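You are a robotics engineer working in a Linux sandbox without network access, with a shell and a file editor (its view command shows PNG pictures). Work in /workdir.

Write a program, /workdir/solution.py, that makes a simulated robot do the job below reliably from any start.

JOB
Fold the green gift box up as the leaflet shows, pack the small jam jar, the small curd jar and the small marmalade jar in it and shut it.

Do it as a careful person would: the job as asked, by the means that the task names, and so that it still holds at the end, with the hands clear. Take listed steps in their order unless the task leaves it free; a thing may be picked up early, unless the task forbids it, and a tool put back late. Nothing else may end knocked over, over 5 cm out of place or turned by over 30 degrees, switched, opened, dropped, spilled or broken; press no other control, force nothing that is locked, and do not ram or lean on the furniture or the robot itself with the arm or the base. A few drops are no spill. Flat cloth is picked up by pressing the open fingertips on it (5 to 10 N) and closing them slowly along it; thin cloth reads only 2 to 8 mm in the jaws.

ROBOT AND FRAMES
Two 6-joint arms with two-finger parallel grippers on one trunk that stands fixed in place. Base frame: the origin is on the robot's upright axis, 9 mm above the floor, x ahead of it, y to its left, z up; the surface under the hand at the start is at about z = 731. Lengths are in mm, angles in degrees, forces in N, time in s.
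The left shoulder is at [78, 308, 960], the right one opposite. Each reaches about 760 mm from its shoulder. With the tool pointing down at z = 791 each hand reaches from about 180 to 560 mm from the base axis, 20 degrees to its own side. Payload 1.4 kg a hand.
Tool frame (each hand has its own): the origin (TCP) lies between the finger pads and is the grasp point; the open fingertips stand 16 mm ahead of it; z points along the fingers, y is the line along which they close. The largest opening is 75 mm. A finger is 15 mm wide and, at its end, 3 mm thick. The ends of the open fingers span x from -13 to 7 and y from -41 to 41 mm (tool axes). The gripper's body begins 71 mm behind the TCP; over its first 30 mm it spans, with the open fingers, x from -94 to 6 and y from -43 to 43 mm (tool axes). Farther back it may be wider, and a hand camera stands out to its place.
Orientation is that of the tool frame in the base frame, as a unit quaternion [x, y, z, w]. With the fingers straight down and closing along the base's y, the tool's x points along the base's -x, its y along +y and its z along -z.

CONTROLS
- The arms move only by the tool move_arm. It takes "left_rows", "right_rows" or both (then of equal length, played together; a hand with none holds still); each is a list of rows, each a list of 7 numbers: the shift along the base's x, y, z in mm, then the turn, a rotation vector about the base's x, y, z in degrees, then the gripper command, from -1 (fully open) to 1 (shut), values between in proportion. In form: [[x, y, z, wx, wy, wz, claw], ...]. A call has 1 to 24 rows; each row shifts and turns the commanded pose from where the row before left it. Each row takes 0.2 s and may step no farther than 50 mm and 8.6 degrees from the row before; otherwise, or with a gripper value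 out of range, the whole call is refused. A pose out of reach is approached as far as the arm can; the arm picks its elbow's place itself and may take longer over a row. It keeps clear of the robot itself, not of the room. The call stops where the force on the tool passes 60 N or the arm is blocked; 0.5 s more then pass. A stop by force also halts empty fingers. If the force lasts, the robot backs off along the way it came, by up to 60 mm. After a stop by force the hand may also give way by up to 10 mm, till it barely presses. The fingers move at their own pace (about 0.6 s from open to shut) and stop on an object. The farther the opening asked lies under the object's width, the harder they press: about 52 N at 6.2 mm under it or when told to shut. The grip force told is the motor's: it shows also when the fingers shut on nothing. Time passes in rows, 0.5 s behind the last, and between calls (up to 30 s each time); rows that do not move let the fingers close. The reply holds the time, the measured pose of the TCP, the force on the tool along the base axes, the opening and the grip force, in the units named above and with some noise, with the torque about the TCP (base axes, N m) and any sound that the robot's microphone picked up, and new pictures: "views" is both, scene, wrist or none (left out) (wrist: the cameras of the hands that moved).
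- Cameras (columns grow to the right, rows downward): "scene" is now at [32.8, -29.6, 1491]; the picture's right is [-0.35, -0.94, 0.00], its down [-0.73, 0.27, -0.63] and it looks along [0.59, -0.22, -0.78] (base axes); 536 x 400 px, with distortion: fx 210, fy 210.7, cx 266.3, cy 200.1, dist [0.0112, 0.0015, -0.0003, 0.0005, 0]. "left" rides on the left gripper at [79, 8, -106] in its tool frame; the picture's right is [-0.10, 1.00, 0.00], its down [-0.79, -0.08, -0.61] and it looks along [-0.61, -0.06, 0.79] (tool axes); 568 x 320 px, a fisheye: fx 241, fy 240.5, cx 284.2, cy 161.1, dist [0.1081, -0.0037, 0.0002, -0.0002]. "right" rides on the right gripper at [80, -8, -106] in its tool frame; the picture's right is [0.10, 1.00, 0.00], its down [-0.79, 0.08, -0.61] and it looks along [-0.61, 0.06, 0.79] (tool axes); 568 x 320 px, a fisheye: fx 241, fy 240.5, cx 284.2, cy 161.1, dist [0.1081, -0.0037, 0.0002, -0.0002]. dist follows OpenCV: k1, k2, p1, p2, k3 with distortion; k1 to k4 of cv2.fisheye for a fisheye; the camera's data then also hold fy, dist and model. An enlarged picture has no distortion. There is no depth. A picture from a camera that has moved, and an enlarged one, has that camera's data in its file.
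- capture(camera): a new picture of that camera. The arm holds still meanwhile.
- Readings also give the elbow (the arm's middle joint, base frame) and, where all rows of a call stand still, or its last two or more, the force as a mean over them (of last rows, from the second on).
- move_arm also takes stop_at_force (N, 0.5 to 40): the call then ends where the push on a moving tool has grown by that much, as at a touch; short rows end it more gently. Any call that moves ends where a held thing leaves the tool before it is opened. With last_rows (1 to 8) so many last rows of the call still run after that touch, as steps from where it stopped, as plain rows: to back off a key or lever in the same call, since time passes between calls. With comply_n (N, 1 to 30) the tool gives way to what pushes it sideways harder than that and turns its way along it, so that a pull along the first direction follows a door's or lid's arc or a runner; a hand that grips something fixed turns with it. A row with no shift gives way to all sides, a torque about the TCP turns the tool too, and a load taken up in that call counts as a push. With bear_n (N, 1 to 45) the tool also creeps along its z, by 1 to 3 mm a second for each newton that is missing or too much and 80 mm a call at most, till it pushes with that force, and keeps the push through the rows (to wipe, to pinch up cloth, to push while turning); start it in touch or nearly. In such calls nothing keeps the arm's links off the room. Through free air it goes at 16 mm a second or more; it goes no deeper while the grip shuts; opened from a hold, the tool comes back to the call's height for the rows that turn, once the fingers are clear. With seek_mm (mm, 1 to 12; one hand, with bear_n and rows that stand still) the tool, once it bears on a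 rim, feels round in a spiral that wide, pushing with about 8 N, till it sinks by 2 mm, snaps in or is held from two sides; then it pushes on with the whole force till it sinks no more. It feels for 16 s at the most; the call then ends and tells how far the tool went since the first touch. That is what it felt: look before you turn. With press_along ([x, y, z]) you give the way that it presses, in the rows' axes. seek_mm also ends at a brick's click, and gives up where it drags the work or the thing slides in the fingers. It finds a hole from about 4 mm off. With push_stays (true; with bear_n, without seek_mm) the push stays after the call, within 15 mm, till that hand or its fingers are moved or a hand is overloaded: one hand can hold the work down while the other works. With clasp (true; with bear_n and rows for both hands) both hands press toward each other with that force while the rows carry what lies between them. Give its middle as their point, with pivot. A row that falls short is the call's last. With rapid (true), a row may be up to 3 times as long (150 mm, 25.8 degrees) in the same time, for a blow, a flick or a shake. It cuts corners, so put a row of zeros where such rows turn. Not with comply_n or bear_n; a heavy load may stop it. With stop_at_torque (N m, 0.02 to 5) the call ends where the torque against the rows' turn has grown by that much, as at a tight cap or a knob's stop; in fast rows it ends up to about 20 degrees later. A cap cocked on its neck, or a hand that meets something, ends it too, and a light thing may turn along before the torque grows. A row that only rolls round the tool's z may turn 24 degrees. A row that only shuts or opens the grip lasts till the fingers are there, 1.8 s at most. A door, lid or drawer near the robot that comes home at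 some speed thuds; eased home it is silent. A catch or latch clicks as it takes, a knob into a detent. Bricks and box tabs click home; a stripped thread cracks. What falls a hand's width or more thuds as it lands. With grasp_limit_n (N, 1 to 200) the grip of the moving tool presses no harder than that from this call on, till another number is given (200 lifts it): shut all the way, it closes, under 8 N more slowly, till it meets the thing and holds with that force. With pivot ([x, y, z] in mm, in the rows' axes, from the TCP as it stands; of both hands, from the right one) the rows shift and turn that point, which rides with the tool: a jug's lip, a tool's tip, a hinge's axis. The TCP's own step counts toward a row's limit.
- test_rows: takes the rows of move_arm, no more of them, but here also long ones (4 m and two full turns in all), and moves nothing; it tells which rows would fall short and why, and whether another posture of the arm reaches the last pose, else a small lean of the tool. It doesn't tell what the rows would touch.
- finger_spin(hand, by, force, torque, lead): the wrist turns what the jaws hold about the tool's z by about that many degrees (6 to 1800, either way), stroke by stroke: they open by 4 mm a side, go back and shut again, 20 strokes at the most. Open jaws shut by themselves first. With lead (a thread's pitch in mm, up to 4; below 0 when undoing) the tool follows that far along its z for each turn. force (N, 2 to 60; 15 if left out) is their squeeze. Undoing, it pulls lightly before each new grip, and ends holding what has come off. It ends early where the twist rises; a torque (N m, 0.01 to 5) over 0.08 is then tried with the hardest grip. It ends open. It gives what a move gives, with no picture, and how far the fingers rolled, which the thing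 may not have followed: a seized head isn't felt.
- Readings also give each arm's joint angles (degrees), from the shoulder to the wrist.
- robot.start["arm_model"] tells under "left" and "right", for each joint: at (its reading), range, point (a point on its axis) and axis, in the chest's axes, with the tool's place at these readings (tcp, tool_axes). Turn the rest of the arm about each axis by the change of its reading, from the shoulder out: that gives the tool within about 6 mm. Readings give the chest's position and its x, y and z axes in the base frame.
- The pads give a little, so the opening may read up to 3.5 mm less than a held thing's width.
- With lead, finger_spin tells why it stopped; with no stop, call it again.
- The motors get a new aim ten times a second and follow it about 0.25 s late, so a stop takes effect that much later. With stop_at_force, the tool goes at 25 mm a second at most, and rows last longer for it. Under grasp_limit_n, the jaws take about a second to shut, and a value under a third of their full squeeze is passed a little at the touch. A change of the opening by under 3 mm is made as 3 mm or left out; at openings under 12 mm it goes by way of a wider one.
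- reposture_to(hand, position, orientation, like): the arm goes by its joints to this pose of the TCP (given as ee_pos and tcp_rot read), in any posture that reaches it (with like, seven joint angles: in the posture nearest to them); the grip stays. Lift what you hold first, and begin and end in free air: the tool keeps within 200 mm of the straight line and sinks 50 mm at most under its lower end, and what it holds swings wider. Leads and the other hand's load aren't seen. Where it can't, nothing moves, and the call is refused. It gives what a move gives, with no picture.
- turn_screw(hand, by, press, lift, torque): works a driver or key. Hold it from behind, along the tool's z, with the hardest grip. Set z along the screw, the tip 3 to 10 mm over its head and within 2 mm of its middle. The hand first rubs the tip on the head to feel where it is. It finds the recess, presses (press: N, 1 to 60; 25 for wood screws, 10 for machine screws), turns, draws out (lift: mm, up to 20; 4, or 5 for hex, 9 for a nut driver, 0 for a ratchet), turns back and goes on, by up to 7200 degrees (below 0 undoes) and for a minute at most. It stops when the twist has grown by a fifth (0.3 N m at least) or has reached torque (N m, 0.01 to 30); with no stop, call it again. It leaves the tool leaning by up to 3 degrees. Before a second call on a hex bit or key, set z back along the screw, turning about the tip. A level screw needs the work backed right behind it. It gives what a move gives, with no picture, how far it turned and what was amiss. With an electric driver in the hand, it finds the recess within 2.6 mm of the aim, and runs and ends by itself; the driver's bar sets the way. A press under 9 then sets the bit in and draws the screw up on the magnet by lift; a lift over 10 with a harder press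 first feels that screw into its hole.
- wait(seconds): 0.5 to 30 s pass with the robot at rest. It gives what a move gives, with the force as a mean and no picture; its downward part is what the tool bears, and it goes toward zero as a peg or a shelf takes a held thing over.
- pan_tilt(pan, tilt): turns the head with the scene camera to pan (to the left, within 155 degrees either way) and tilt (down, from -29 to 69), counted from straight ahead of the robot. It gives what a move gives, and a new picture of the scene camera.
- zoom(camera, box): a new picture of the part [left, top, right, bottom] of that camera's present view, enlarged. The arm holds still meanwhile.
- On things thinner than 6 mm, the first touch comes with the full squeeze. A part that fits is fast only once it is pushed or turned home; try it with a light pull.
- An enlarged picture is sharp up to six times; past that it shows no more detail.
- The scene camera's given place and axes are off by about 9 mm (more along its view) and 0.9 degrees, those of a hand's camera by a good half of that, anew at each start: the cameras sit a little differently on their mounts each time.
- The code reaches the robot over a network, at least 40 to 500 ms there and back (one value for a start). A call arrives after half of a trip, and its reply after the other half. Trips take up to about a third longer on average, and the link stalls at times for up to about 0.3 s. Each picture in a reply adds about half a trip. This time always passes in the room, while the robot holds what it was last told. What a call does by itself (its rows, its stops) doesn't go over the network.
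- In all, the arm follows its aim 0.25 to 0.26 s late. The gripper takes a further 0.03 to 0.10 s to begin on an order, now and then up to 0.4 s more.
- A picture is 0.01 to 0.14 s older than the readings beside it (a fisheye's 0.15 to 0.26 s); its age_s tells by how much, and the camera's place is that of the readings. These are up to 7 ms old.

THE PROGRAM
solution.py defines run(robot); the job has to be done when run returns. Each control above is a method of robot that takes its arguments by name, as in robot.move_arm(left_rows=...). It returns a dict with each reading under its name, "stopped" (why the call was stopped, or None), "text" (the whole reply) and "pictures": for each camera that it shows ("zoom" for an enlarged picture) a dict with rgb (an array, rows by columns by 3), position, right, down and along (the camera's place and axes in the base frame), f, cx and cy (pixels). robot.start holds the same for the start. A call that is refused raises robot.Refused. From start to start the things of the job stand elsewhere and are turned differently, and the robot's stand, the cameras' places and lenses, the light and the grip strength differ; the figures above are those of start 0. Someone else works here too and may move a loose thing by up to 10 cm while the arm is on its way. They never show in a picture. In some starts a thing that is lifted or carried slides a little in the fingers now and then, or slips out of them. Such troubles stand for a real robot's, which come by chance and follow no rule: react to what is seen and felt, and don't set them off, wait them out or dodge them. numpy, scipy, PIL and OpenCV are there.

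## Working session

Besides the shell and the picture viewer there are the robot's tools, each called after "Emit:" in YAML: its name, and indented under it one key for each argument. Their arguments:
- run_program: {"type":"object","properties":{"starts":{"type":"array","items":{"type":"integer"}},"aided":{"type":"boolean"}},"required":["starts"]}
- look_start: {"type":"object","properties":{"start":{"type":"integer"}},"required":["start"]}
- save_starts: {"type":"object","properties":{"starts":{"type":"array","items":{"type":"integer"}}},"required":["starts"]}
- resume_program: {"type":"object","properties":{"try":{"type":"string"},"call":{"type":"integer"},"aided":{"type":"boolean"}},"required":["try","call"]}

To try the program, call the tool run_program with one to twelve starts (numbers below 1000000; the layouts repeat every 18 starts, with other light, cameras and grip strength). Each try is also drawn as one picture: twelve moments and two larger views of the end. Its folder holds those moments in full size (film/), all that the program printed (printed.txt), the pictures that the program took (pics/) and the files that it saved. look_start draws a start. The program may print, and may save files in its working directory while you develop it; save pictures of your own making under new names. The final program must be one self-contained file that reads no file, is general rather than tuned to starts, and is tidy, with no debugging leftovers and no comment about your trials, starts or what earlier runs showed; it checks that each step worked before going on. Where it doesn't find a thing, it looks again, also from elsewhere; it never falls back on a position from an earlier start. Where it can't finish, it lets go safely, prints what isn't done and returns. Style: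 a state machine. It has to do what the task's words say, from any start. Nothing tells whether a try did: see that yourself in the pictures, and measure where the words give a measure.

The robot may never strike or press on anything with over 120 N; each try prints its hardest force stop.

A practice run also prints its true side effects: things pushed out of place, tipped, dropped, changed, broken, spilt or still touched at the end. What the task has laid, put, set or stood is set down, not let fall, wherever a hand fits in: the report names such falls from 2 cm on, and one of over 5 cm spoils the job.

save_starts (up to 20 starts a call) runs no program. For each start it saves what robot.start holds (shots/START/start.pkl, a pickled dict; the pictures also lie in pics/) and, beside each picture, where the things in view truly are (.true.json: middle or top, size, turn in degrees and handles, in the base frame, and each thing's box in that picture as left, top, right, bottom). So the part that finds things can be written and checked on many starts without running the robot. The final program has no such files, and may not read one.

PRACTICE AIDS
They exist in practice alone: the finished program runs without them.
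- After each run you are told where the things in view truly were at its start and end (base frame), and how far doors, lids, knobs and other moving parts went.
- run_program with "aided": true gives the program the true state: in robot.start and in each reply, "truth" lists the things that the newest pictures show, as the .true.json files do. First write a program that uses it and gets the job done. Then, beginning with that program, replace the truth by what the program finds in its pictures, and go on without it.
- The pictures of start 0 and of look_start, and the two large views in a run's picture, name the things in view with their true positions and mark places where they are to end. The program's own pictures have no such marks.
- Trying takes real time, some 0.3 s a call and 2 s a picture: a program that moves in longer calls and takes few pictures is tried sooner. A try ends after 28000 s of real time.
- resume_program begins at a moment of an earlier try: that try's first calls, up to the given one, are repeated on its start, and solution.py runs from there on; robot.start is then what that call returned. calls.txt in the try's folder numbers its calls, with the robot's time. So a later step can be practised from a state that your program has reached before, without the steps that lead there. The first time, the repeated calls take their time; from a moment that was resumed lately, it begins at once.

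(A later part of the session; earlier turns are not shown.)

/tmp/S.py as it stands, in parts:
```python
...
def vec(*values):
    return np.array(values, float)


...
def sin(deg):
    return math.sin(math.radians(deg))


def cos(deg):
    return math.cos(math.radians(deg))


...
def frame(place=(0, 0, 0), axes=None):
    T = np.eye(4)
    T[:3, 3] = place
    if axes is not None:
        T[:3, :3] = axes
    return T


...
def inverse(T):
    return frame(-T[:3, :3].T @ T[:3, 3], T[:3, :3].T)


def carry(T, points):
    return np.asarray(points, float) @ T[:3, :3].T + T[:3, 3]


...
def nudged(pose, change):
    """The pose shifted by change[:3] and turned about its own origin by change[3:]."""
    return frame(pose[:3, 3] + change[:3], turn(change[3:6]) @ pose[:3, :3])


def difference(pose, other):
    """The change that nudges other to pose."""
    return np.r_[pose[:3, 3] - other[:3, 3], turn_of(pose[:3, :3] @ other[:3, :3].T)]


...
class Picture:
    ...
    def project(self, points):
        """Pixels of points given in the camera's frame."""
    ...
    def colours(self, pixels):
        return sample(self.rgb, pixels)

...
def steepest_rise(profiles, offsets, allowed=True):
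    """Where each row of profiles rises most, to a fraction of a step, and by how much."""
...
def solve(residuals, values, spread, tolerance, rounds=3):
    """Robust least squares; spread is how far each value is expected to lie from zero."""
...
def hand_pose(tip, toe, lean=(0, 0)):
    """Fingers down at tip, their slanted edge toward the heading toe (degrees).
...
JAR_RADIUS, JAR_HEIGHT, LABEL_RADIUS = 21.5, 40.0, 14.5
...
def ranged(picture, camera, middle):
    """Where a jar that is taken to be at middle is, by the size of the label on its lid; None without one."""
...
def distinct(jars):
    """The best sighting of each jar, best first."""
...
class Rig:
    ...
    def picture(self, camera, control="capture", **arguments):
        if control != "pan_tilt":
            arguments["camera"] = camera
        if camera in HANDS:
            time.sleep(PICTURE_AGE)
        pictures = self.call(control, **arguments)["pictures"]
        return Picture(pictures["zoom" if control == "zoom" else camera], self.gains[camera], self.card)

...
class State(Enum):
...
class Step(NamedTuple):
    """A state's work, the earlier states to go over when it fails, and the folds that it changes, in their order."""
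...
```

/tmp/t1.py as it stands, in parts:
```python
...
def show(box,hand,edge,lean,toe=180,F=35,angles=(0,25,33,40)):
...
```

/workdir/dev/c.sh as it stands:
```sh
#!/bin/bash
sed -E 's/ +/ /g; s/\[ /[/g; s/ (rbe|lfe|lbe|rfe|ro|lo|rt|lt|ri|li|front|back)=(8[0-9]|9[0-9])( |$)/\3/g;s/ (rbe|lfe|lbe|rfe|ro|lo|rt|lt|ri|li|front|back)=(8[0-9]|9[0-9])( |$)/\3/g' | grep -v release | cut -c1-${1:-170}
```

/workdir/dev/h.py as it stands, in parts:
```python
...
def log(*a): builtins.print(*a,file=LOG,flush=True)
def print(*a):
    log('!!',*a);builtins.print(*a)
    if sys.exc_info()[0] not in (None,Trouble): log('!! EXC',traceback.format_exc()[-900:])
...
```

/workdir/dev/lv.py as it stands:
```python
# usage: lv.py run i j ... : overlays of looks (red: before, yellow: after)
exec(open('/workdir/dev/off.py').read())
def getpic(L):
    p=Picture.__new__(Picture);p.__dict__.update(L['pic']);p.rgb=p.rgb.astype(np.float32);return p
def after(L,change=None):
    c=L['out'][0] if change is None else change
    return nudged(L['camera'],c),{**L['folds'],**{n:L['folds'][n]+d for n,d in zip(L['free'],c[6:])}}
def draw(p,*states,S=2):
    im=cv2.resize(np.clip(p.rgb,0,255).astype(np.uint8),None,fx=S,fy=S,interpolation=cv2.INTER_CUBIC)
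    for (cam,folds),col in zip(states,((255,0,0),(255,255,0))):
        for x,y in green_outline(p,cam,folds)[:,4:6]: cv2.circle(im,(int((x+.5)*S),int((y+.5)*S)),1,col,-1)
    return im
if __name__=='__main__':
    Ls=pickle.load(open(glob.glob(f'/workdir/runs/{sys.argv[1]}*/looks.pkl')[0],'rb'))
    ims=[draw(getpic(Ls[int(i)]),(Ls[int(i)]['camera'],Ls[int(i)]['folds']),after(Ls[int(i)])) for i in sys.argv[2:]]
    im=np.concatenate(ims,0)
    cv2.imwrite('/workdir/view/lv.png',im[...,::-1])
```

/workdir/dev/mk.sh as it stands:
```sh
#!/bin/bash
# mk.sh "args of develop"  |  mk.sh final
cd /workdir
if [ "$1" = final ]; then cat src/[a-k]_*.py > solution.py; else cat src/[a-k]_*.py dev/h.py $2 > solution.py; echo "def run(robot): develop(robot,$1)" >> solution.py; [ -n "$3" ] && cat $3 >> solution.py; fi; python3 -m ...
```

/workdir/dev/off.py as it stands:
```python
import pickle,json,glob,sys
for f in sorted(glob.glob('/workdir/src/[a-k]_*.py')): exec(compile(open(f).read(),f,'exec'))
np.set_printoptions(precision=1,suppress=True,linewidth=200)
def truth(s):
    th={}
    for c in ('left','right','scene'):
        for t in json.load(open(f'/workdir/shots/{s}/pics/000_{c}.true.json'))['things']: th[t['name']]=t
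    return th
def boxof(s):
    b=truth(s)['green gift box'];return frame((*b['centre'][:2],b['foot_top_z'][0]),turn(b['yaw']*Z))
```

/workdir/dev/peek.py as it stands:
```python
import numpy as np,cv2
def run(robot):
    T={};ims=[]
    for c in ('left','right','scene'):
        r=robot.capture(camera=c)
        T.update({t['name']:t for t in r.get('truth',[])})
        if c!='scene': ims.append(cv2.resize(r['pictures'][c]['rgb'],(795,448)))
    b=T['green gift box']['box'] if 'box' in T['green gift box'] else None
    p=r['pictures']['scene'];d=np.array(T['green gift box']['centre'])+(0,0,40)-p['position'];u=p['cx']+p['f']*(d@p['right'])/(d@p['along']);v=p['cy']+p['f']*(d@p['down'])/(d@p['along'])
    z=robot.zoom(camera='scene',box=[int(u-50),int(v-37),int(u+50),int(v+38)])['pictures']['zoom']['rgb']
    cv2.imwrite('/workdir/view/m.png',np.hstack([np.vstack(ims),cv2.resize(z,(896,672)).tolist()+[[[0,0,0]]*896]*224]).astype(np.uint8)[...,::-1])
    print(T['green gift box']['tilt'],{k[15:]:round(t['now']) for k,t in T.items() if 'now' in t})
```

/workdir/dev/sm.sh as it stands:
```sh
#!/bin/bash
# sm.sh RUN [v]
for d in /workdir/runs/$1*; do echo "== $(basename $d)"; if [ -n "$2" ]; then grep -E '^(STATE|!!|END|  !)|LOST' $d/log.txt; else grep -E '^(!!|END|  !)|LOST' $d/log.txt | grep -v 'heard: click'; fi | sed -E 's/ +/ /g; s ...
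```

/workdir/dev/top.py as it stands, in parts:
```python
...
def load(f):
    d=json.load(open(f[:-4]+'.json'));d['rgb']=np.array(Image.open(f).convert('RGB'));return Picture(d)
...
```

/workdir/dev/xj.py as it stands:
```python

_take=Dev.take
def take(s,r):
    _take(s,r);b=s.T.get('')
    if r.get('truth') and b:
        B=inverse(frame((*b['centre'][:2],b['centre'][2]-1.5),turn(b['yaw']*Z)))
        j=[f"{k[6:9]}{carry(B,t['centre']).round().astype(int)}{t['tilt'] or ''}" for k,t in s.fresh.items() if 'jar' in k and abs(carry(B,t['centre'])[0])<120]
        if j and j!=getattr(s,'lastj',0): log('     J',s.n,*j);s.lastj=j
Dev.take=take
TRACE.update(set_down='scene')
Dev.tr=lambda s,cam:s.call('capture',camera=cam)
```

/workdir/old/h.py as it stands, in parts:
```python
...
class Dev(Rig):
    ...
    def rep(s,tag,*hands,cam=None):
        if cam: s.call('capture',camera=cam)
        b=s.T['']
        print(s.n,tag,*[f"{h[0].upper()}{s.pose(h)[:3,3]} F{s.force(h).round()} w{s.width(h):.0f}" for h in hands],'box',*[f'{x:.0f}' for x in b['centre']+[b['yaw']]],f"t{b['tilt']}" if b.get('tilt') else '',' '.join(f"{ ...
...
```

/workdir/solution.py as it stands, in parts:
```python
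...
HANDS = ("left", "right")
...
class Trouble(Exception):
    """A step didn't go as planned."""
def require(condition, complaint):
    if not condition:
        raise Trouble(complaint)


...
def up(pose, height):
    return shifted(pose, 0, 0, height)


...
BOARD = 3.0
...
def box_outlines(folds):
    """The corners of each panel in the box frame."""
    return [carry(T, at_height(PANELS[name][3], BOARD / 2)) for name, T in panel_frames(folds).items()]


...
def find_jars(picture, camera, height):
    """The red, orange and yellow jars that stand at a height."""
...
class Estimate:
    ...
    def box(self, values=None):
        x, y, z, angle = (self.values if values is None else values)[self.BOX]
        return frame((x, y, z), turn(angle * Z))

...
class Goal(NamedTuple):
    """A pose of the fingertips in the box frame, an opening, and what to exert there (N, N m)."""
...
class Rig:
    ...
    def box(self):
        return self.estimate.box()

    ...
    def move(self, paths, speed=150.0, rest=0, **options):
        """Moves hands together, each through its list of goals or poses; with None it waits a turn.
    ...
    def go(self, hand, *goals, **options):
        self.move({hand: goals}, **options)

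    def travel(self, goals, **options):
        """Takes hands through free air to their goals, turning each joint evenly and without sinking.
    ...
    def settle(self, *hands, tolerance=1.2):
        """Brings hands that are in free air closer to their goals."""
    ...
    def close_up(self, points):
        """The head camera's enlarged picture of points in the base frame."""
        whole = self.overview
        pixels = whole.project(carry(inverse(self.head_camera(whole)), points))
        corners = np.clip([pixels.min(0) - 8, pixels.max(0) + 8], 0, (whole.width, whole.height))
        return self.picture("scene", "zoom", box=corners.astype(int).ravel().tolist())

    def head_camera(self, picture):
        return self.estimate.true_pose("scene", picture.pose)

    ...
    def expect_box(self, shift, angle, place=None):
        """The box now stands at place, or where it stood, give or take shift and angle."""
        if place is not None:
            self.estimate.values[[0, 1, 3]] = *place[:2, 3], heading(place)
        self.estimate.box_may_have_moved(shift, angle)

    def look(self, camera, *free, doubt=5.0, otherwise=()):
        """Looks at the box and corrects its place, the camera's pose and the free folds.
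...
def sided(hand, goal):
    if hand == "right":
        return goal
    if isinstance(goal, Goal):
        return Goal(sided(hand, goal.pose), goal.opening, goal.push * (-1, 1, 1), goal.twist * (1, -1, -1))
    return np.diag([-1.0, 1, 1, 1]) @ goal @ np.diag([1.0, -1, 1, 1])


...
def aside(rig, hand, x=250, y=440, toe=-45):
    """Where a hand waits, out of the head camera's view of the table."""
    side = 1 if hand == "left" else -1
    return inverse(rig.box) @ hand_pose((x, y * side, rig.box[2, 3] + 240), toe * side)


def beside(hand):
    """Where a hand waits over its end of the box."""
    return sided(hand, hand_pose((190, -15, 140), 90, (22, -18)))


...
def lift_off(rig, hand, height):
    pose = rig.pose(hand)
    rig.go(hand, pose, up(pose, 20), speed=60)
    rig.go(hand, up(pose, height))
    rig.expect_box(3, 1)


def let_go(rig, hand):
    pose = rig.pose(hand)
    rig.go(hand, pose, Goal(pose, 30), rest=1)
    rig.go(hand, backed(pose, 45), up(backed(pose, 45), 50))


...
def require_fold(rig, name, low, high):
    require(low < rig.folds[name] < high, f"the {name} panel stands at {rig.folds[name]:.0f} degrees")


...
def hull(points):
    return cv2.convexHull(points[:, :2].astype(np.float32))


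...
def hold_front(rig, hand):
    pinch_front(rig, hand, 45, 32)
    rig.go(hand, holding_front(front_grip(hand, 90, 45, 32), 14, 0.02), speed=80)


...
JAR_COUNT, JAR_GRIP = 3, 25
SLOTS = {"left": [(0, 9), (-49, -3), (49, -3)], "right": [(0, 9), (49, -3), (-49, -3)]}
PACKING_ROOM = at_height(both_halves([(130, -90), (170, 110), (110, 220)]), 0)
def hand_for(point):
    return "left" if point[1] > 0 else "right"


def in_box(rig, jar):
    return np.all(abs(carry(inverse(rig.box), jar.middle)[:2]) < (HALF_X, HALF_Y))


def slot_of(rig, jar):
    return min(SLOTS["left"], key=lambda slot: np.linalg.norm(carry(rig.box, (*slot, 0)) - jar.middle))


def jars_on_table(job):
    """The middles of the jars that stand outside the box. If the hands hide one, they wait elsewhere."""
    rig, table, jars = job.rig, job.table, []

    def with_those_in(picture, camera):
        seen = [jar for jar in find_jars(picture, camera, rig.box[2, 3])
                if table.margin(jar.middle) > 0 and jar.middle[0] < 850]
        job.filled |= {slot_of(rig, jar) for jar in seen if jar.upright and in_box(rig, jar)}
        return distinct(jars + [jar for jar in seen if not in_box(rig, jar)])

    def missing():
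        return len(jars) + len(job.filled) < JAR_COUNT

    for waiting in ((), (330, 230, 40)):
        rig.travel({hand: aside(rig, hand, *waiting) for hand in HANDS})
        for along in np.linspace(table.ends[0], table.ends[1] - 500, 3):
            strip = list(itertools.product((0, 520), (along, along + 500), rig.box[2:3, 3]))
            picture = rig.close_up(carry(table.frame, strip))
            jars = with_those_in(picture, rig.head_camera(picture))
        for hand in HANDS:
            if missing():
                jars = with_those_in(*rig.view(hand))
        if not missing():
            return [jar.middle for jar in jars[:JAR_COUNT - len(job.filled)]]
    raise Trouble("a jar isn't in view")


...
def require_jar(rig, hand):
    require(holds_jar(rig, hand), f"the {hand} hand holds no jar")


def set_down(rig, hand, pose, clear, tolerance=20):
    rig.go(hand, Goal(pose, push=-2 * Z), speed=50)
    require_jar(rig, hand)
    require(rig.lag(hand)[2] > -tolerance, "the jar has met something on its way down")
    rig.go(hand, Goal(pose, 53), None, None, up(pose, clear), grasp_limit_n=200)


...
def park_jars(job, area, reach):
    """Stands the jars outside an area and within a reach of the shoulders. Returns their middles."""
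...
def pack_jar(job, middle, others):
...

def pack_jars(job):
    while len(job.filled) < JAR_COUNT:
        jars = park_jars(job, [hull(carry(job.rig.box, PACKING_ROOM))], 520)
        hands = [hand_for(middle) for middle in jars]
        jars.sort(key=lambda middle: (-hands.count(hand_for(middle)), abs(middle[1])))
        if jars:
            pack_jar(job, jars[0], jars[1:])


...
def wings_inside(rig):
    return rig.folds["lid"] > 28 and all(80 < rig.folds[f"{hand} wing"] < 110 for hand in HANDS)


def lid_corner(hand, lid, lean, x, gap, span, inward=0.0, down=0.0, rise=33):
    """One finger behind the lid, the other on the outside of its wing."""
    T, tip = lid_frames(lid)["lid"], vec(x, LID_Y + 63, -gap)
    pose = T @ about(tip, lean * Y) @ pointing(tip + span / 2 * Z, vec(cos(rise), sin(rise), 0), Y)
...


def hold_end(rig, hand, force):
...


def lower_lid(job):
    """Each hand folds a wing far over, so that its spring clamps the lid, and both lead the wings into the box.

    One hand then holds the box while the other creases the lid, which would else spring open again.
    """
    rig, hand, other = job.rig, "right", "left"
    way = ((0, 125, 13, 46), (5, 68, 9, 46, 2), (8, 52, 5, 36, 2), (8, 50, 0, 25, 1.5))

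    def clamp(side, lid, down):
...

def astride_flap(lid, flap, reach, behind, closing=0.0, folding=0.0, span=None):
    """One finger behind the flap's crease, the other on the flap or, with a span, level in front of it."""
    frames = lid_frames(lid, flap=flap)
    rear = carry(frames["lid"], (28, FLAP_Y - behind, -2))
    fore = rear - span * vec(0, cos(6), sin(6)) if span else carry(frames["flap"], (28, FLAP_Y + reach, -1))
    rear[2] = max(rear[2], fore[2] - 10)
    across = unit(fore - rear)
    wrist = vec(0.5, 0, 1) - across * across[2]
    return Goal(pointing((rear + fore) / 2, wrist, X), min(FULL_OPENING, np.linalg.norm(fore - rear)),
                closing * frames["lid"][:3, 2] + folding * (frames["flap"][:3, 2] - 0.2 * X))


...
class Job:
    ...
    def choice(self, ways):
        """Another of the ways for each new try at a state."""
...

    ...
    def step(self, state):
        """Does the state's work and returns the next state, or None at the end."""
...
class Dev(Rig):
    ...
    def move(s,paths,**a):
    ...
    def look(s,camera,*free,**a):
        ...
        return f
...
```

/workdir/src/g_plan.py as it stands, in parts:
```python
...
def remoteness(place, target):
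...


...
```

```bash
cd /workdir && python3 - <<'E'
import sys; sys.path.insert(0,'dev'); from ed import F
f=F('d_t')
f.cut("def ranged(","def distinct(",'''SPOKES = vec(*[(cos(angle), sin(angle), 0) for angle in range(0, 360, 10)])


def lid_tints(picture, camera, jar, radii):
    """Points of a jar's lid at radii along each spoke: how much colour they show. Its round label shows none."""
    points = carry(inverse(camera) @ jar, np.kron(SPOKES, radii[:, None]) + JAR_HEIGHT / 2 * Z)
    red, _, blue = picture.colours(picture.project(points)).T
    return (red - 1.3 * blue).reshape(len(SPOKES), -1)


def fit_jar(picture, camera, guesses, spread):
    """A jar's frame, from the label on its lid; None without one. It lies within about spread of one of the guesses."""
    guess = max(guesses, key=lambda jar: np.diff(lid_tints(picture, camera, jar, LABEL_RADIUS + vec(-2, 2))).sum())
    change = np.zeros(6)
    for reach in (5, 4, 2.5):
        steps = LABEL_RADIUS + np.arange(-reach, reach, 0.3)
        radii, _ = steepest_rise(lid_tints(picture, camera, nudged(guess, change), steps), steps)
        rim = carry(nudged(guess, change), SPOKES * radii[:, None] + JAR_HEIGHT / 2 * Z)

        def residuals(c):
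            eye, *seen = carry(inverse(nudged(guess, c)), [camera[:3, 3], *rim])
            rays = seen - eye
            return np.hypot(*(eye + rays * (JAR_HEIGHT / 2 - eye[2]) / rays[:, 2:]).T[:2]) - LABEL_RADIUS

        change, _ = solve(residuals, change, spread, reach / 12)
    return nudged(guess, change) if np.mean(abs(residuals(change)) < 0.5) > 0.7 else None


''')
E
cat > /tmp/hj.py <<'E'
__name__='x'
exec(open('/workdir/dev/lv.py').read())
import re
ims=[]
for d in sorted(glob.glob('/workdir/runs/110*')+glob.glob('/workdir/runs/122*')+glob.glob('/workdir/runs/126*')):
    m=re.findall(r'look pack_jar (\w) #(\d+)',open(d+'/log.txt').read())
    if not m: continue
    Ls=pickle.load(open(d+'/looks.pkl','rb'));S=next(iter(pickle.load(open(d+'/states.pkl','rb')).values()))[1][0];o=[]
    for h,i in m:
        p=getpic(Ls[int(i)]);M=S['mount']['left' if h=='l' else 'right']
        e=inverse(hand_pose(7*Z,0,(-8,0))@frame((5,0,8)))
        t=time.process_time()
        g=[nudged(e,vec(x,0,z,0,a,0)) for x in range(-12,13,3) for z in (-4,2,8) for a in range(-30,31,15)]
        J=fit_jar(p,M,g,vec(8,2,8,1,15,1))
        if J is None: o.append('None');continue
        c=difference(J,e);o.append(f'{h} {c[0]:.0f} {c[1]:.0f} {c[2]:.0f} t{c[4]:.0f}')
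    print(d[-11:],' | '.join(o),round(time.process_time()-t,2))
E
python3 /tmp/hj.py
```

```text
110_start15 l -4 0 -2 t-9 | r -3 0 -3 t1 | l -2 0 -4 t1 0.01
110_start16 l -3 0 -4 t2 | l -3 0 -3 t2 | r -2 -0 4 t4 0.01
110_start17 l -4 0 -4 t1 | l -2 -0 -1 t6 | r -5 -0 -2 t1 0.01
/110_start3 l -2 0 -2 t2 | l -4 -0 1 t4 | r -4 -0 0 t1 0.01
/110_start4 l -4 -0 -5 t1 | None | r -0 -0 0 t2 0.01
/110_start6 l -5 0 -5 t1 | l -4 -0 -0 t2 | r -3 -0 2 t1 0.01
122_start36 l -3 0 -3 t2 | l -3 0 -2 t1 | r -3 -0 -3 t1 0.01
122_start40 l -4 -0 -4 t0 | r -3 -0 -3 t-0 | l -5 -0 -1 t0 0.01
122_start41 l -4 -0 -2 t2 | r -2 -0 -1 t2 | l -5 -0 -2 t2 0.01
122_start42 l -2 -0 -3 t2 | l -2 0 1 t1 | r 0 0 -0 t2 0.01
122_start44 l -4 -0 -1 t1 | r -2 -0 -1 t1 | l -6 -0 -2 t6 0.01
122_start47 l -4 -0 -1 t1 | l -3 0 -2 t-4 | l -2 -0 -2 t2 0.01
122_start48 l -2 0 -5 t2 | r -0 -0 0 t2 | l -2 -0 -1 t2 0.01
122_start49 l -1 0 -3 t1 | r -3 0 2 t3 | l -4 0 -2 t1 0.01
122_start50 l -5 0 -3 t1 | r -3 0 -2 t2 | l -3 -0 -2 t1 0.01
122_start51 l -3 0 -1 t-9 | r -1 -0 1 t1 | l -2 -0 -2 t2 0.01
122_start52 l -5 -0 -3 t1 | r -4 -0 -3 t1 | l -2 0 0 t2 0.01
126_start49 l 0 0 -0 t2 | r -5 -0 -2 t-3 | l -2 0 -6 t2 0.01
```

```bash
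cd /workdir && ls runs/122_start49/pics | wc -l; ls runs/122_start49/pics | tail -8 | tr '\n' ' '; sed -n '376,400p' runs/122_start49/calls.txt | cut -c1-150; sed -n '331,336p' runs/122_start49/calls.txt | cut -c1-200
```

```text
228
533_right.json 533_right.png 545_scene.json 545_scene.png 546_zoom.json 546_zoom.png 549_right.json 549_right.png 376 691.9 s move_arm
377 692.7 s move_arm
378 694.8 s move_arm
379 696.8 s move_arm
380 700.0 s move_arm
381 703.0 s move_arm
382 703.2 s zoom
383 703.4 s zoom
384 703.6 s zoom
385 706.8 s move_arm
386 707.4 s capture
387 708.3 s move_arm
388 709.1 s move_arm
389 710.3 s move_arm
390 713.8 s move_arm
391 718.0 s move_arm
392 718.5 s capture
393 720.2 s move_arm
394 721.1 s move_arm
395 721.9 s move_arm
396 722.7 s move_arm
397 724.7 s move_arm
398 726.8 s move_arm
399 730.0 s move_arm
400 733.0 s move_arm
331 618.8 s move_arm
332 622.2 s move_arm
333 625.1 s move_arm
334 628.7 s move_arm
335 629.6 s move_arm
336 630.6 s move_arm
```

```bash
cd /workdir && ls runs/122_start49/pics | grep zoom.png | tr '\n' ' '; python3 - <<'E'
import cv2,glob,numpy as np
z=sorted(glob.glob('/workdir/runs/122_start49/pics/*zoom.png'))
z=[f for f in z if 385<int(f.split('/')[-1][:3])<425]
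print([f[-12:] for f in z])
ims=[cv2.imread(f) for f in (z[1],z[4])]
h=min(i.shape[0] for i in ims)
cv2.imwrite('/workdir/view/a.png',np.hstack([i[:h] for i in ims]))
E
```

```text
004_zoom.png 011_zoom.png 012_zoom.png 013_zoom.png 028_zoom.png 029_zoom.png 030_zoom.png 045_zoom.png 046_zoom.png 047_zoom.png 371_zoom.png 372_zoom.png 373_zoom.png 391_zoom.png 393_zoom.png 394_zoom.png 395_zoom.png 411_zoom.png 412_zoom.png 413_zoom.png 430_zoom.png 431_zoom.png 432_zoom.png 513_zoom.png 530_zoom.png 546_zoom.png ['391_zoom.png', '393_zoom.png', '394_zoom.png', '395_zoom.png', '411_zoom.png', '412_zoom.png', '413_zoom.png']
```

View /workdir/view/a.png

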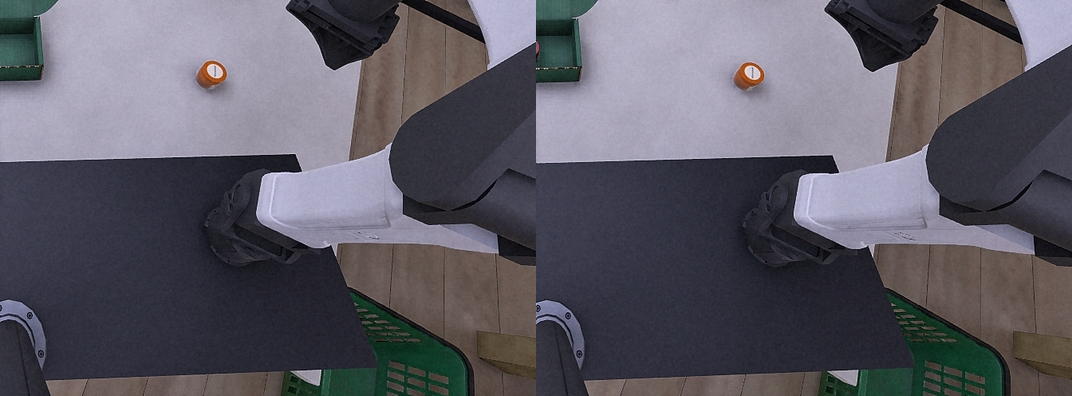

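```bash
cd /workdir && python3 - <<'E'
import cv2,glob,numpy as np
ims=[cv2.resize(cv2.imread(f'/workdir/runs/122_start49/pics/{n}_zoom.png')[60:260,120:400],None,fx=1.7,fy=1.7) for n in (412,431)]
cv2.imwrite('/workdir/view/a.png',np.hstack(ims))
E
```

```text
(no output)
```

View /workdir/view/a.png

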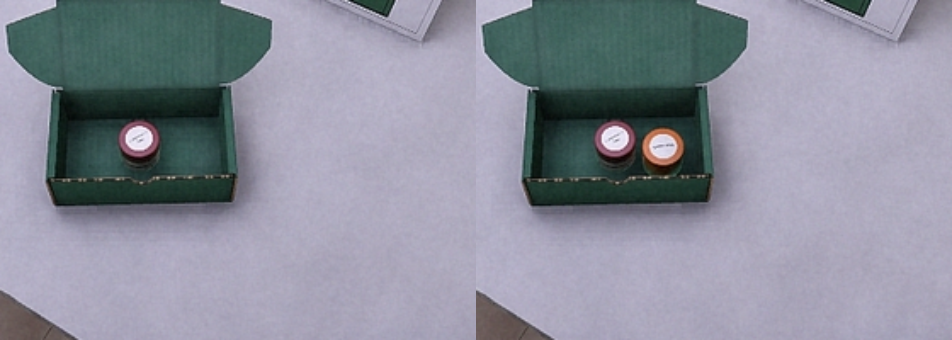

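```bash
cd /workdir && cp dev/peek.py solution.py && echo "    print({k[6:9]:(t['centre'],t['tilt']) for k,t in T.items() if 'jar' in k})" >> solution.py
```

```text
(no output)
```

Emit:
resume_program:
  try: "122_start49"
  call: 397
  aided: true

```text
start 49: the program ran to its end; ended at 726 s after 4 calls; force stops 0; side effects: taster curd is still touched; picture: runs/127_start49/film.png
truly, at the start (base frame, mm): green gift box middle [363.0, 27.0, 743.0], turned -177.0 degrees; small jam jar middle [570.0, 295.0, 762.0], turned 24.0 degrees; green gift box inside top [363.0, 23.0, 745.0], turned -177.0 degrees; small curd jar middle [475.0, 206.0, 762.0], turned -15.0 degrees; small marmalade jar middle [351.0, -322.0, 762.0], turned -1.0 degrees; green gift box right back ear middle [254.0, -60.0, 743.0], turned to 0.0 degrees (shut 90.0, open 0.0); green gift box right lid wing middle [266.0, -142.0, 743.0], turned to 0.0 degrees (shut 90.0, open 0.0); green gift box back wall middle [367.0, -56.0, 743.0], turned to -0.0 degrees (shut 90.0, open 0.0); green gift box lid middle [371.0, -137.0, 743.0], turned to -0.0 degrees (shut 90.0, open 0.0); green gift box right outer wall middle [238.0, 21.0, 743.0], turned to -0.0 degrees (shut 90.0, open 0.0); green gift box right wall top middle [203.0, 20.0, 743.0], turned to -0.0 degrees (shut 90.0, open 0.0); green gift box right inner wall middle [169.0, 18.0, 743.0], turned to -0.0 degrees (shut 90.0, open 0.0); green gift box tuck flap middle [374.0, -215.0, 743.0], turned to -0.0 degrees (shut 90.0, open 0.0); green gift box right front ear middle [247.0, 103.0, 743.0], turned to -0.0 degrees (shut 90.0, open 0.0); green gift box left lid wing middle [476.0, -132.0, 743.0], turned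 to 0.0 degrees (shut 90.0, open 0.0); green gift box left back ear middle [479.0, -49.0, 743.0], turned to 0.0 degrees (shut 90.0, open 0.0)
truly, at the end (base frame, mm): green gift box middle [390.0, 19.0, 743.0], turned -90.0 degrees; small jam jar middle [401.0, -8.0, 765.0], turned -63.0 degrees; small curd jar middle [386.0, 66.0, 768.0], turned -99.0 degrees; small marmalade jar middle [380.0, -45.0, 765.0], turned 79.0 degrees; green gift box left inner wall middle [390.0, 105.0, 775.0], turned to 85.0 degrees (shut 90.0, open 0.0); green gift box left outer wall middle [390.0, 112.0, 775.0], turned to 89.6 degrees (shut 90.0, open 0.0); green gift box left wall top middle [390.0, 109.0, 806.0], turned to 94.3 degrees (shut 90.0, open 0.0); green gift box front wall middle [339.0, 18.0, 774.0], turned to 89.6 degrees (shut 90.0, open 0.0); green gift box back wall middle [442.0, 19.0, 775.0], turned to 89.3 degrees (shut 90.0, open 0.0); green gift box left lid wing middle [470.0, 124.0, 848.0], turned to 0.0 degrees (shut 90.0, open 0.0); green gift box lid middle [470.0, 19.0, 848.0], turned to -32.9 degrees (shut 90.0, open 0.0); green gift box right inner wall middle [391.0, -68.0, 775.0], turned to 86.2 degrees (shut 90.0, open 0.0); green gift box right front ear middle [361.0, -72.0, 773.0], turned to 89.4 degrees (shut 90.0, open 0.0); green gift box right wall top middle [391.0, -72.0, 806.0], turned to 93.3 degrees (shut 90.0, open 0.0); green gift box right outer wall middle [391.0, -75.0, 775.0], turned to 89.6 degrees (shut 90.0, open 0.0); green gift box tuck flap middle [505.0, 19.0, 916.0], turned to 17.4 degrees (shut 90.0, open 0.0)
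truly, parts that move: green gift box right back ear turns from 90 (shut) to 0 (open) degrees: 0 at the start, 0 to 0 on the way, 0 at the end; green gift box right lid wing turns from 90 (shut) to 0 (open) degrees: 0 at the start, 0 to 0.1 on the way, 0.1 at the end; green gift box back wall turns from 90 (shut) to 0 (open) degrees: -0 at the start, -0 to 89.3 on the way, 89.3 at the end; green gift box lid turns from 90 (shut) to 0 (open) degrees: -0 at the start, -32.9 to -0 on the way, -32.9 at the end; green gift box right outer wall turns from 90 (shut) to 0 (open) degrees: -0 at the start, -0 to 89.6 on the way, 89.6 at the end; green gift box right wall top turns from 90 (shut) to 0 (open) degrees: -0 at the start, -0 to 93.7 on the way, 93.3 at the end; green gift box right inner wall turns from 90 (shut) to 0 (open) degrees: -0 at the start, -0 to 86.2 on the way, 86.2 at the end; green gift box tuck flap turns from 90 (shut) to 0 (open) degrees: -0 at the start, -0 to 17.4 on the way, 17.4 at the end
0 {'left inner wall': 85, 'left outer wall': 90, 'left wall top': 94, 'front wall': 90, 'back wall': 89, 'left lid wing': 0, 'lid': -33, 'right inner wall': 86, 'right front ear': 89, 'right wall top': 93, 'right outer wall': 90, 'tuck flap': 17, 'right lid wing': 0}
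{'jam': ([401.0, -8.0, 765.0], 0), 'cur': ([386.0, 66.0, 768.0], 9), 'mar': ([380.0, -45.0, 765.0], 0)}
```

```bash
cd /workdir && python3 - <<'E'
__name__='x'
exec(open('/workdir/dev/lv.py').read())
import re
ims=[]
for d,k in (('110_start4',1),('110_start15',0),('122_start51',0),('122_start47',1),('122_start44',2)):
    d='runs/'+d;m=re.findall(r'look pack_jar (\w) #(\d+)',open(d+'/log.txt').read())
    ims.append(pickle.load(open(d+'/looks.pkl','rb'))[int(m[k][1])]['pic']['rgb'][70:220,215:355])
cv2.imwrite('view/a.png',cv2.resize(np.hstack(ims),None,fx=1.5,fy=1.5)[...,::-1])
E
```

```text
(no output)
```

View /workdir/view/a.png

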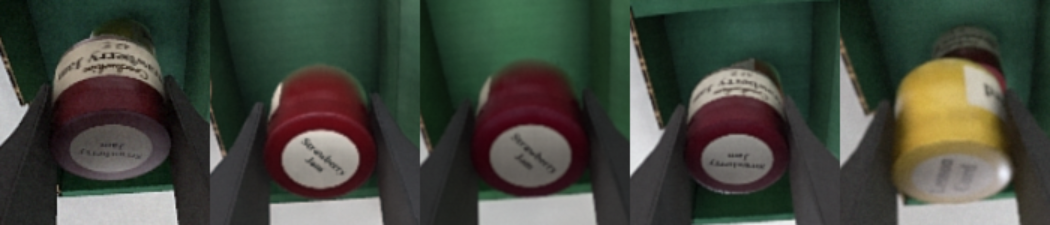

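```bash
cd /workdir && python3 - <<'E'
import sys,re; sys.path.insert(0,'dev'); from ed import F
old=open('runs/121_start37/solution.py').read()
F('d_t').cut("SPOKES = vec(","def distinct(",old[old.index("def ranged("):old.index("def distinct(")])
f=F('i_')
f.cut("def slot_of(","def jars_on_table",'''def spots_in_box(rig, jars):
    return [carry(inverse(rig.box), jar.middle)[:2] for jar in jars if jar.upright and in_box(rig, jar)][:JAR_COUNT]


def slots_for(spots):
    return min(itertools.permutations(SLOTS["left"], len(spots)), key=lambda slots: np.sum(np.subtract(slots, spots) ** 2))


''')
f.rep("""        job.filled |= {slot_of(rig, jar) for jar in seen if jar.upright and in_box(rig, jar)}
""","""        job.filled = max(job.filled, set(slots_for(spots_in_box(rig, seen))), key=len)
""")
f.cut("def pack_jars(job):",None,'''def shift_jar(rig, spot, slot):
    hand, side = ("right", 1) if spot[0] > 0 else ("left", -1)
    here, there = (sided(hand, hand_pose((side * x + 3, np.clip(y, -17, 17), 29), 180, (8, -y / 3))) for x, y in (spot, slot))
    rig.travel({hand: beside(hand)})
    rig.travel({hand: Goal(up(here, 60), 56)})
    rig.look(hand)
    rig.go(hand, up(here, 42))
    rig.settle(hand, tolerance=2)
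    rig.go(hand, Goal(here, push=-Z), speed=40)
    rig.go(hand, Goal(here, 0), grasp_limit_n=JAR_GRIP, rest=5)
    require_jar(rig, hand)
    rig.go(hand, up(here, 9), up(there, 9), speed=50)
    rig.settle(hand, tolerance=2)
    set_down(rig, hand, there, 85)
    rig.go(hand, beside(hand))


def arrange_jars(job):
    """Stands packed jars back in their slots. Elsewhere they would be in the way of the next jar, a wing or the flap."""
    rig = job.rig
    for _ in range(2 * len(job.filled)):
        rig.look("scene")
        picture = rig.close_up(carry(rig.box, np.concatenate(box_outlines(rig.folds))))
        spots = spots_in_box(rig, find_jars(picture, rig.head_camera(picture), rig.box[2, 3] + BOARD))
        slots = slots_for(spots)
        job.filled = max(set(slots), job.filled, key=len)
        astray = [(spot, slot) for spot, slot in zip(spots, slots) if abs(spot[0] - slot[0]) > 7.5 or spot[1] < -19]
        if not astray:
            return
        shift_jar(rig, *min(astray, key=lambda pair: abs(pair[1][0])))
        rig.travel({hand: aside(rig, hand) for hand in HANDS})


def pack_jars(job):
    for _ in range(2 * JAR_COUNT):
        jars = park_jars(job, [hull(carry(job.rig.box, PACKING_ROOM))], 520)
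        arrange_jars(job)
        if not jars:
            return
        hands = [hand_for(middle) for middle in jars]
        jars.sort(key=lambda middle: (-hands.count(hand_for(middle)), abs(middle[1])))
        pack_jar(job, jars[0], jars[1:])
    raise Trouble("a jar is still outside")
''')
f=F('j_')
f.rep('''    return rig.folds["lid"] > 28 and all(80''','''    return rig.folds["lid"] > 12 and all(80''')
f.cut("def lower_lid(job):","def astride_flap",'''def lead_wings_in(rig, hand, other):
    """Each hand folds a wing far over, so that its spring clamps the lid, and both lead the wings into the box.

    The other hand then lets go.
    """
    way = ((0, 125, 13, 46), (5, 68, 9, 46, 2), (8, 52, 5, 36, 2), (8, 50, 0, 25, 1.5))

    def clamp(side, lid, down):
        return lid_corner(side, lid, *way[-1], down)

    hold_front(rig, hand)
    for side in (other, hand):
        rig.go(side, beside(side), lid_corner(side, rig.folds["lid"], -2, 165, 11, 46))
        rig.look(side, "lid", f"{side} wing", doubt=4)
        rig.go(side, *[lid_corner(side, rig.folds["lid"], *step) for step in way], clamp(side, 2, 2), speed=80)
        rig.folds.update({f"{side} wing": 148, "lid": 0})
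        if side == other:
            let_go(rig, hand)
    rig.move({side: [clamp(side, lid, 3) for lid in np.linspace(2, 56, 5)] for side in HANDS}, speed=80)
    rig.go(other, *[lid_corner(other, 50, 20, *step[1:4]) for step in way[-2::-1]], beside(other), speed=80)
    rig.folds.update({f"{other} wing": 88, "lid": 45})
    rig.expect_box(10, 3)
    rig.look(other, "lid", f"{other} wing", doubt=6)
    require_fold(rig, f"{other} wing", 80, 110)


def lower_lid(job):
    """With the wings inside, one hand holds the box while the other creases the lid, which would else spring open."""
    rig, hand, other = job.rig, "right", "left"

    def over_lid(lid):
        return [(lid, 45, 140, 33, 70, 0, 0, 28), (lid, 50, 70, 9, 70, 0, 0, 28)]

    if wings_inside(rig) and rig.folds["lid"] > 28:
        return
    rig.travel({side: beside(side) for side in HANDS})
    if wings_inside(rig):
        way_in = over_lid(rig.folds["lid"] - 5)
    else:
        lead_wings_in(rig, hand, other)
        way_in = [(50, 20, 56, 2, 38, 1, 2.5), (50, 45, 60, 3, 62, 0, 2.5)]
    hold_end(rig, other, 16)
    creasing = [(56, 55, 60, 3, 70, 0, 3, 28), (78, 55, 60, 3, 70, 0, job.choice((4, 5, 7)), 22)]
    rig.go(hand, *[lid_corner(hand, *step) for step in way_in + creasing], speed=80, rest=2)
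    rig.go(hand, *[lid_corner(hand, *step) for step in ((52, 55, 62, 7, 70, 0, 0, 25), *over_lid(42)[::-1])],
           beside(hand), speed=80)
    rig.folds.update({f"{hand} wing": 88, "lid": 40})
    rig.look(hand, "lid", "flap", f"{hand} wing", doubt=6)
    lift_off(rig, other, 60)
    require(wings_inside(rig), "a wing has stayed outside")
    require_fold(rig, "lid", 28, 100)


''')
E
grep -h 'look lower_lid r' runs/122*/log.txt | grep -o 'lid=[0-9]\{2\}/[0-9]* flap=[0-9/]*' | tr '\n' ';'; dev/mk.sh "resume=('122_start49',399),at='PACK',most=2" dev/xj.py
```

```text
lid=34/36 flap=63/63;lid=35/36 flap=65/66;lid=36/38 flap=62/62;lid=35/36 flap=64/64;lid=34/36 flap=69/68;lid=35/36 flap=61/61;lid=32/33 flap=67/66;lid=25/26 flap=67/66;lid=34/35 flap=68/67;lid=34/35 flap=68/68;lid=35/36 flap=66/66;
```

Emit:
resume_program:
  try: "122_start49"
  call: 399
  aided: true

```text
start 49: the program ran to its end; ended at 1021 s after 126 calls; force stops 0; side effects: none; picture: runs/128_start49/film.png
truly, at the start (base frame, mm): green gift box middle [363.0, 27.0, 743.0], turned -177.0 degrees; small jam jar middle [570.0, 295.0, 762.0], turned 24.0 degrees; green gift box inside top [363.0, 23.0, 745.0], turned -177.0 degrees; small curd jar middle [475.0, 206.0, 762.0], turned -15.0 degrees; small marmalade jar middle [351.0, -322.0, 762.0], turned -1.0 degrees; green gift box right back ear middle [254.0, -60.0, 743.0], turned to 0.0 degrees (shut 90.0, open 0.0); green gift box right lid wing middle [266.0, -142.0, 743.0], turned to 0.0 degrees (shut 90.0, open 0.0); green gift box back wall middle [367.0, -56.0, 743.0], turned to -0.0 degrees (shut 90.0, open 0.0); green gift box lid middle [371.0, -137.0, 743.0], turned to -0.0 degrees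 (shut 90.0, open 0.0); green gift box right outer wall middle [238.0, 21.0, 743.0], turned to -0.0 degrees (shut 90.0, open 0.0); green gift box right wall top middle [203.0, 20.0, 743.0], turned to -0.0 degrees (shut 90.0, open 0.0); green gift box right inner wall middle [169.0, 18.0, 743.0], turned to -0.0 degrees (shut 90.0, open 0.0); green gift box tuck flap middle [374.0, -215.0, 743.0], turned to -0.0 degrees (shut 90.0, open 0.0); green gift box right front ear middle [247.0, 103.0, 743.0], turned to -0.0 degrees (shut 90.0, open 0.0); green gift box left lid wing middle [476.0, -132.0, 743.0], turned to 0.0 degrees (shut 90.0, open 0.0); green gift box left back ear middle [479.0, -49.0, 743.0], turned to 0.0 degrees (shut 90.0, open 0.0)
truly, at the end (base frame, mm): green gift box middle [383.0, 22.0, 743.0], turned -93.0 degrees; small jam jar middle [390.0, 25.0, 765.0], turned -66.0 degrees; green gift box inside top [387.0, 22.0, 745.0], turned -93.0 degrees; small curd jar middle [380.0, 69.0, 765.0], turned -102.0 degrees; small marmalade jar middle [375.0, -28.0, 765.0], turned 74.0 degrees; green gift box left wall top middle [387.0, 112.0, 806.0], turned to 94.2 degrees (shut 90.0, open 0.0); green gift box left front ear middle [358.0, 113.0, 774.0], turned to 89.4 degrees (shut 90.0, open 0.0); green gift box left outer wall middle [387.0, 115.0, 775.0], turned to 89.6 degrees (shut 90.0, open 0.0); green gift box left inner wall middle [387.0, 108.0, 775.0], turned to 85.1 degrees (shut 90.0, open 0.0); green gift box left lid wing middle [388.0, 104.0, 781.0], turned to 89.0 degrees (shut 90.0, open 0.0); green gift box right wall top middle [379.0, -68.0, 806.0], turned to 92.7 degrees (shut 90.0, open 0.0)
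truly, parts that move: green gift box right back ear turns from 90 (shut) to 0 (open) degrees: 0 at the start, 0 to 89.4 on the way, 89.4 at the end; green gift box right lid wing turns from 90 (shut) to 0 (open) degrees: 0 at the start, 0 to 157.7 on the way, 89 at the end; green gift box back wall turns from 90 (shut) to 0 (open) degrees: -0 at the start, -0 to 91.2 on the way, 91.2 at the end; green gift box lid turns from 90 (shut) to 0 (open) degrees: -0 at the start, -59.8 to 91.5 on the way, 91.5 at the end; green gift box right outer wall turns from 90 (shut) to 0 (open) degrees: -0 at the start, -0 to 89.6 on the way, 89.6 at the end; green gift box right wall top turns from 90 (shut) to 0 (open) degrees: -0 at the start, -0 to 93.3 on the way, 92.7 at the end; green gift box right inner wall turns from 90 (shut) to 0 (open) degrees: -0 at the start, -0 to 86.7 on the way, 86.7 at the end; green gift box tuck flap turns from 90 (shut) to 0 (open) degrees: -0 at the start, -0 to 129.6 on the way, 88.1 at the end
```

```bash
cd /workdir && sed -n '1,/STATE .* WINGS/p' runs/128*/log.txt | dev/c.sh 130; dev/sm.sh 128
```

```text
STATE 399 PACK box 390 20 -90 lid=-33 flap=17 ro=90 jam[398, -2, 765] cur[384, 69, 765] mar[382, -42, 765]
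 J 400 jam[27 11 24] cur[-47 -4 24] mar[64 -10 24]
 400 m jars_on_table L[-412 -125 240] lag[-1 0 0] F[0 0 2] w53.2 R[467 -140 243] lag[-1 0 -3] F[0 0 -1] w52.8
 404 look arrange_jars s #0 413/427 err[-7.9 9.9] 1.0
 406 m shift_jar R[188 -14 137] lag[2 -1 3] F[0 -1 1] w52.8
 407 m shift_jar R[33 8 89] lag[-2 2 0] F[0 0 0] w55.9
 408 look shift_jar r #1 134/172 err[-7.9 9.4] 1.0
 409 m shift_jar R[33 7 71] lag[-2 3 0] F[0 0 -1] w55.9
 410 m shift_jar R[31 9 69] lag[0 0 2] F[0 0 -1] w55.9
 411 m shift_jar R[34 6 28] lag[-3 4 1] F[0 0 -2] w55.9
 J 412 jam[24 8 24] cur[-48 -4 24] mar[63 -10 24]
 412 m shift_jar R[34 8 29] lag[-3 2 0] F[0 0 -1] w42.8
 J 413 jam[-4 9 32] cur[-48 -4 24] mar[63 -10 24]
 413 m shift_jar R[6 8 36] lag[-3 1 2] F[0 0 0] w42.8
 J 414 jam[-6 10 32] cur[-48 -4 24] mar[63 -10 24]
 414 m shift_jar R[2 9 38] lag[1 0 0] F[0 0 0] w42.8
 J 415 jam[-4 7 24] cur[-48 -4 24] mar[63 -10 24]
 415 m set_down R[5 6 28] lag[-2 3 1] F[0 1 -3] w42.8
 417 m set_down R[2 8 116] lag[1 1 -2] F[0 0 1] w52.6
 419 m shift_jar R[189 -15 140] lag[1 0 0] F[0 0 1] w52.6
 420 m arrange_jars L[-414 -125 240] lag[0 0 0] F[0 0 1] w53.2 R[466 -141 242] lag[0 0 -2] F[0 0 0] w52.6
 421 look arrange_jars s #2 404/424 err[-7.9 10.2] 1.0
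 423 m shift_jar R[193 -14 142] lag[-3 -1 -2] F[-2 1 -3] w52.6
 424 m shift_jar R[66 -12 90] lag[1 1 -1] F[0 0 -1] w55.7
 425 look shift_jar r #3 165/193 err[-8. 10.] 1.0
 426 m shift_jar R[68 -12 69] lag[0 0 2] F[0 0 -1] w55.7
 427 m shift_jar R[68 -13 25] lag[-1 2 4] F[0 0 -1] w55.7
 J 428 jam[-4 7 24] cur[-48 -4 24] mar[63 -11 24]
 428 m shift_jar R[68 -13 26] lag[-1 1 3] F[0 0 0] w43.1
 J 429 jam[-4 7 24] cur[-48 -4 24] mar[46 -1 34]3
 429 m shift_jar R[51 -3 37] lag[1 0 1] F[0 0 0] w43.1
 J 430 jam[-4 7 24] cur[-48 -4 24] mar[48 -5 24]2
 430 m set_down R[54 -7 26] lag[-2 4 3] F[0 0 -2] w42.9
 J 432 jam[-4 7 24] cur[-48 -4 24] mar[48 -5 24]
 432 m set_down R[52 -3 114] lag[0 0 0] F[0 0 1] w53.0
 434 m shift_jar R[190 -16 139] lag[0 1 1] F[0 0 1] w53.0
 435 m arrange_jars L[-415 -126 241] lag[1 1 -1] F[0 0 1] w53.2 R[464 -141 241] lag[2 1 -1] F[0 0 1] w53.0
 436 look arrange_jars s #4 407/428 err[-8. 9.9] 1.0
STATE 437 WINGS box 390 18 -90 li=85 jam[397, 22, 765] cur[386, 66, 765] mar[385, -30, 765]
== 128_start49
END 525 None box 383 22 -93 lt=94 lfe=89 lo=90 li=85 lw=89 rt=93 cpu 73
```

```bash
cd /workdir && python3 - <<'E'
import sys,re; sys.path.insert(0,'dev'); from ed import F
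f=F('j_')
f.rep('''def wings_inside(rig):
    return rig.folds["lid"] > 12 and all(80 < rig.folds[f"{hand} wing"] < 110 for hand in HANDS)


''','')
F('f_').rep('''def search_box(''','''def wings_inside(rig):
    return rig.folds["lid"] > 12 and all(80 < rig.folds[f"{hand} wing"] < 110 for hand in HANDS)


def search_box(''')
F('h_').rep("    if remoteness(rig.box, target) < 45:\n        return\n    over_lid","    if remoteness(rig.box, target) < 45 or wings_inside(rig):\n        return\n    over_lid")
F('k_').rep("State.LID: Step(lower_lid, (), [","State.LID: Step(lower_lid, (State.TURN,), [")
E
sed -i '/^TRACE.update\|^Dev.tr=/d' dev/xj.py; dev/mk.sh "" dev/xj.py; sed -n '/STATE .* EDGES/,/STATE .* FRONT/p' runs/122_start51/log.txt | grep -E 'look prise.*(flap|front)=|STATE|!!' | dev/c.sh 120
```

```text
STATE 79 EDGES box 395 -5 -175 
 93 look prise_up r #12 289/294 err[-0.2 4.4] -1.0 front=9/8
 108 look prise_up r #14 279/286 err[-0.2 3.9] -0.9 front=13/13
 120 look prise_up r #16 274/289 err[-0.8 4.3] -0.8 front=16/16
 133 look prise_up r #18 212/219 err[-0.2 2.6] -1.1 flap=5/4
 146 look prise_up r #20 215/221 err[0.2 2.8] -0.6 flap=5/4
 158 look prise_up r #22 214/221 err[0.6 3.4] -0.9 flap=6/5
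 171 look prise_up r #24 215/221 err[0. 2.6] -0.9 flap=11/10
!! Trying to lift the blank's edges off the table: the flap panel stands at 11 degrees.
STATE 178 RECOVER box 400 -19 -176 flap=10
STATE 181 CLEAR box 400 -19 -176 flap=10 jam[277, 358, 763] cur[474, 409, 763] mar[592, -323, 763]
STATE 185 PLACE box 400 -19 -176 flap=10 jam[277, 358, 763] cur[474, 409, 763] mar[592, -323, 763]
STATE 185 EDGES box 400 -19 -176 flap=10
 198 look prise_up r #30 213/222 err[0.4 2.7] -0.9 flap=16/16
STATE 198 FRONT box 400 -21 -176 flap=16
```

```bash
cd /workdir && for d in runs/122* runs/110*; do echo -n "${d: -2} "; grep -E 'look prise.*(flap|front)=' $d/log.txt | sed -E 's/.* (flap|front)=([-0-9]*)\/?([-0-9]*).*/\1\3/; s/front/f/; s/flap/t/' | tr '\n' ' '; echo; done; sed -n '/STATE .* EDGES/,/STATE .* FRONT/p' runs/122_start51/log.txt | sed -n '62,90p' | dev/c.sh 100
```

```text
36 f8 f12 f16 t9 t15 
40 f7 f12 f15 t8 t12 t16 
41 f8 f12 f16 t8 t14 
42 f8 f12 f15 t9 t14 
43 
44 f8 f12 f15 t9 t14 
47 f7 f12 f15 t7 t12 t16 
48 f7 f12 f15 t9 t14 
49 f5 f10 f14 f16 t8 t12 t17 
50 f7 f12 f14 t0 t8 t13 
51 f8 f13 f16 t4 t4 t5 t10 t16 
52 f8 f12 f16 t9 t14 
t0 
11 
12 f8 f13 f16 t10 t15 
13 f7 f11 f14 f17 t2 t10 t12 t17 
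14 
15 f8 f12 f15 t9 t14 
16 f7 f12 f15 t0 t8 t13 
17 f8 f10 f13 f16 t3 t10 t15 
t3 f5 f10 f14 f16 t9 t13 t17 
t4 f7 f12 f15 t8 t14 
t6 f7 f12 f16 t9 t13 t18 
t7 
 140 m prise_up R[2 240 -4] lag[-2 -3 5] F[0 2 -33] w72.9
 141 m prise_up R[-1 236 4] lag[1 0 2] F[0 4 -24] w67.0
 142 m prise_up R[-1 234 9] lag[1 1 2] F[0 4 -24] w65.9
 143 m prise_up R[-1 226 10] lag[1 8 6] F[0 4 -23] w47.2
 144 m prise_up R[-2 240 18] lag[2 -6 -3] F[0 0 -10] w74.5
 145 m prise_up R[3 243 78] lag[-3 0 3] F[0 0 2] w75.1
 146 look prise_up r #20 215/221 err[0.2 2.8] -0.6 flap=5/4
 147 m prise_up R[2 241 62] lag[-2 0 0] F[0 0 -1] w75.1 L[120 -458 240] lag[0 0 0] F[0 0 0] w0.0
 148 m prise_up R[1 240 13] lag[-1 -1 0] F[0 0 -1] w75.1
 149 look prise_up r #21 201/213 err[0.5 3.2] -0.5
 150 m prise_up R[1 240 2] lag[-1 -1 0] F[0 0 -3] w75.1
 151 m prise_up R[2 242 0] lag[-2 -3 2] F[0 2 -29] w74.8
 152 m prise_up R[4 240 -4] lag[-4 -4 6] F[0 2 -33] w66.2
 153 m prise_up R[2 239 5] lag[-2 -3 1] F[0 4 -24] w65.6
 154 m prise_up R[1 236 9] lag[-1 -1 2] F[0 3 -24] w62.6
 155 m prise_up R[0 226 9] lag[0 8 7] F[0 3 -22] w38.1
 156 m prise_up R[0 243 18] lag[0 -10 -3] F[0 0 -10] w74.5
 157 m prise_up R[2 243 80] lag[-2 -1 1] F[0 0 1] w74.8
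 158 look prise_up r #22 214/221 err[0.6 3.4] -0.9 flap=6/5
 159 m prise_up R[1 242 61] lag[-1 -1 0] F[0 0 -1] w74.8 L[124 -463 241] lag[0 0 -1] F[0 0 -1] w0.0
 160 m prise_up R[0 240 14] lag[0 -1 -1] F[0 0 -2] w74.8
 161 look prise_up r #23 202/212 err[0.7 3.9] -0.8
 162 m prise_up R[1 237 12] lag[-1 2 2] F[0 0 -1] w74.8
 163 m prise_up R[0 237 2] lag[0 1 -1] F[0 0 -4] w74.8
 164 m prise_up R[0 240 0] lag[0 -1 2] F[0 2 -29] w74.8
 165 m prise_up R[4 238 -4] lag[-4 -2 6] F[0 2 -33] w72.9
 166 m prise_up R[0 236 5] lag[0 0 1] F[0 4 -24] w68.6
 167 m prise_up R[0 234 10] lag[0 1 1] F[0 4 -24] w68.3
 168 m prise_up R[0 231 14] lag[0 3 2] F[0 4 -24] w67.2
```

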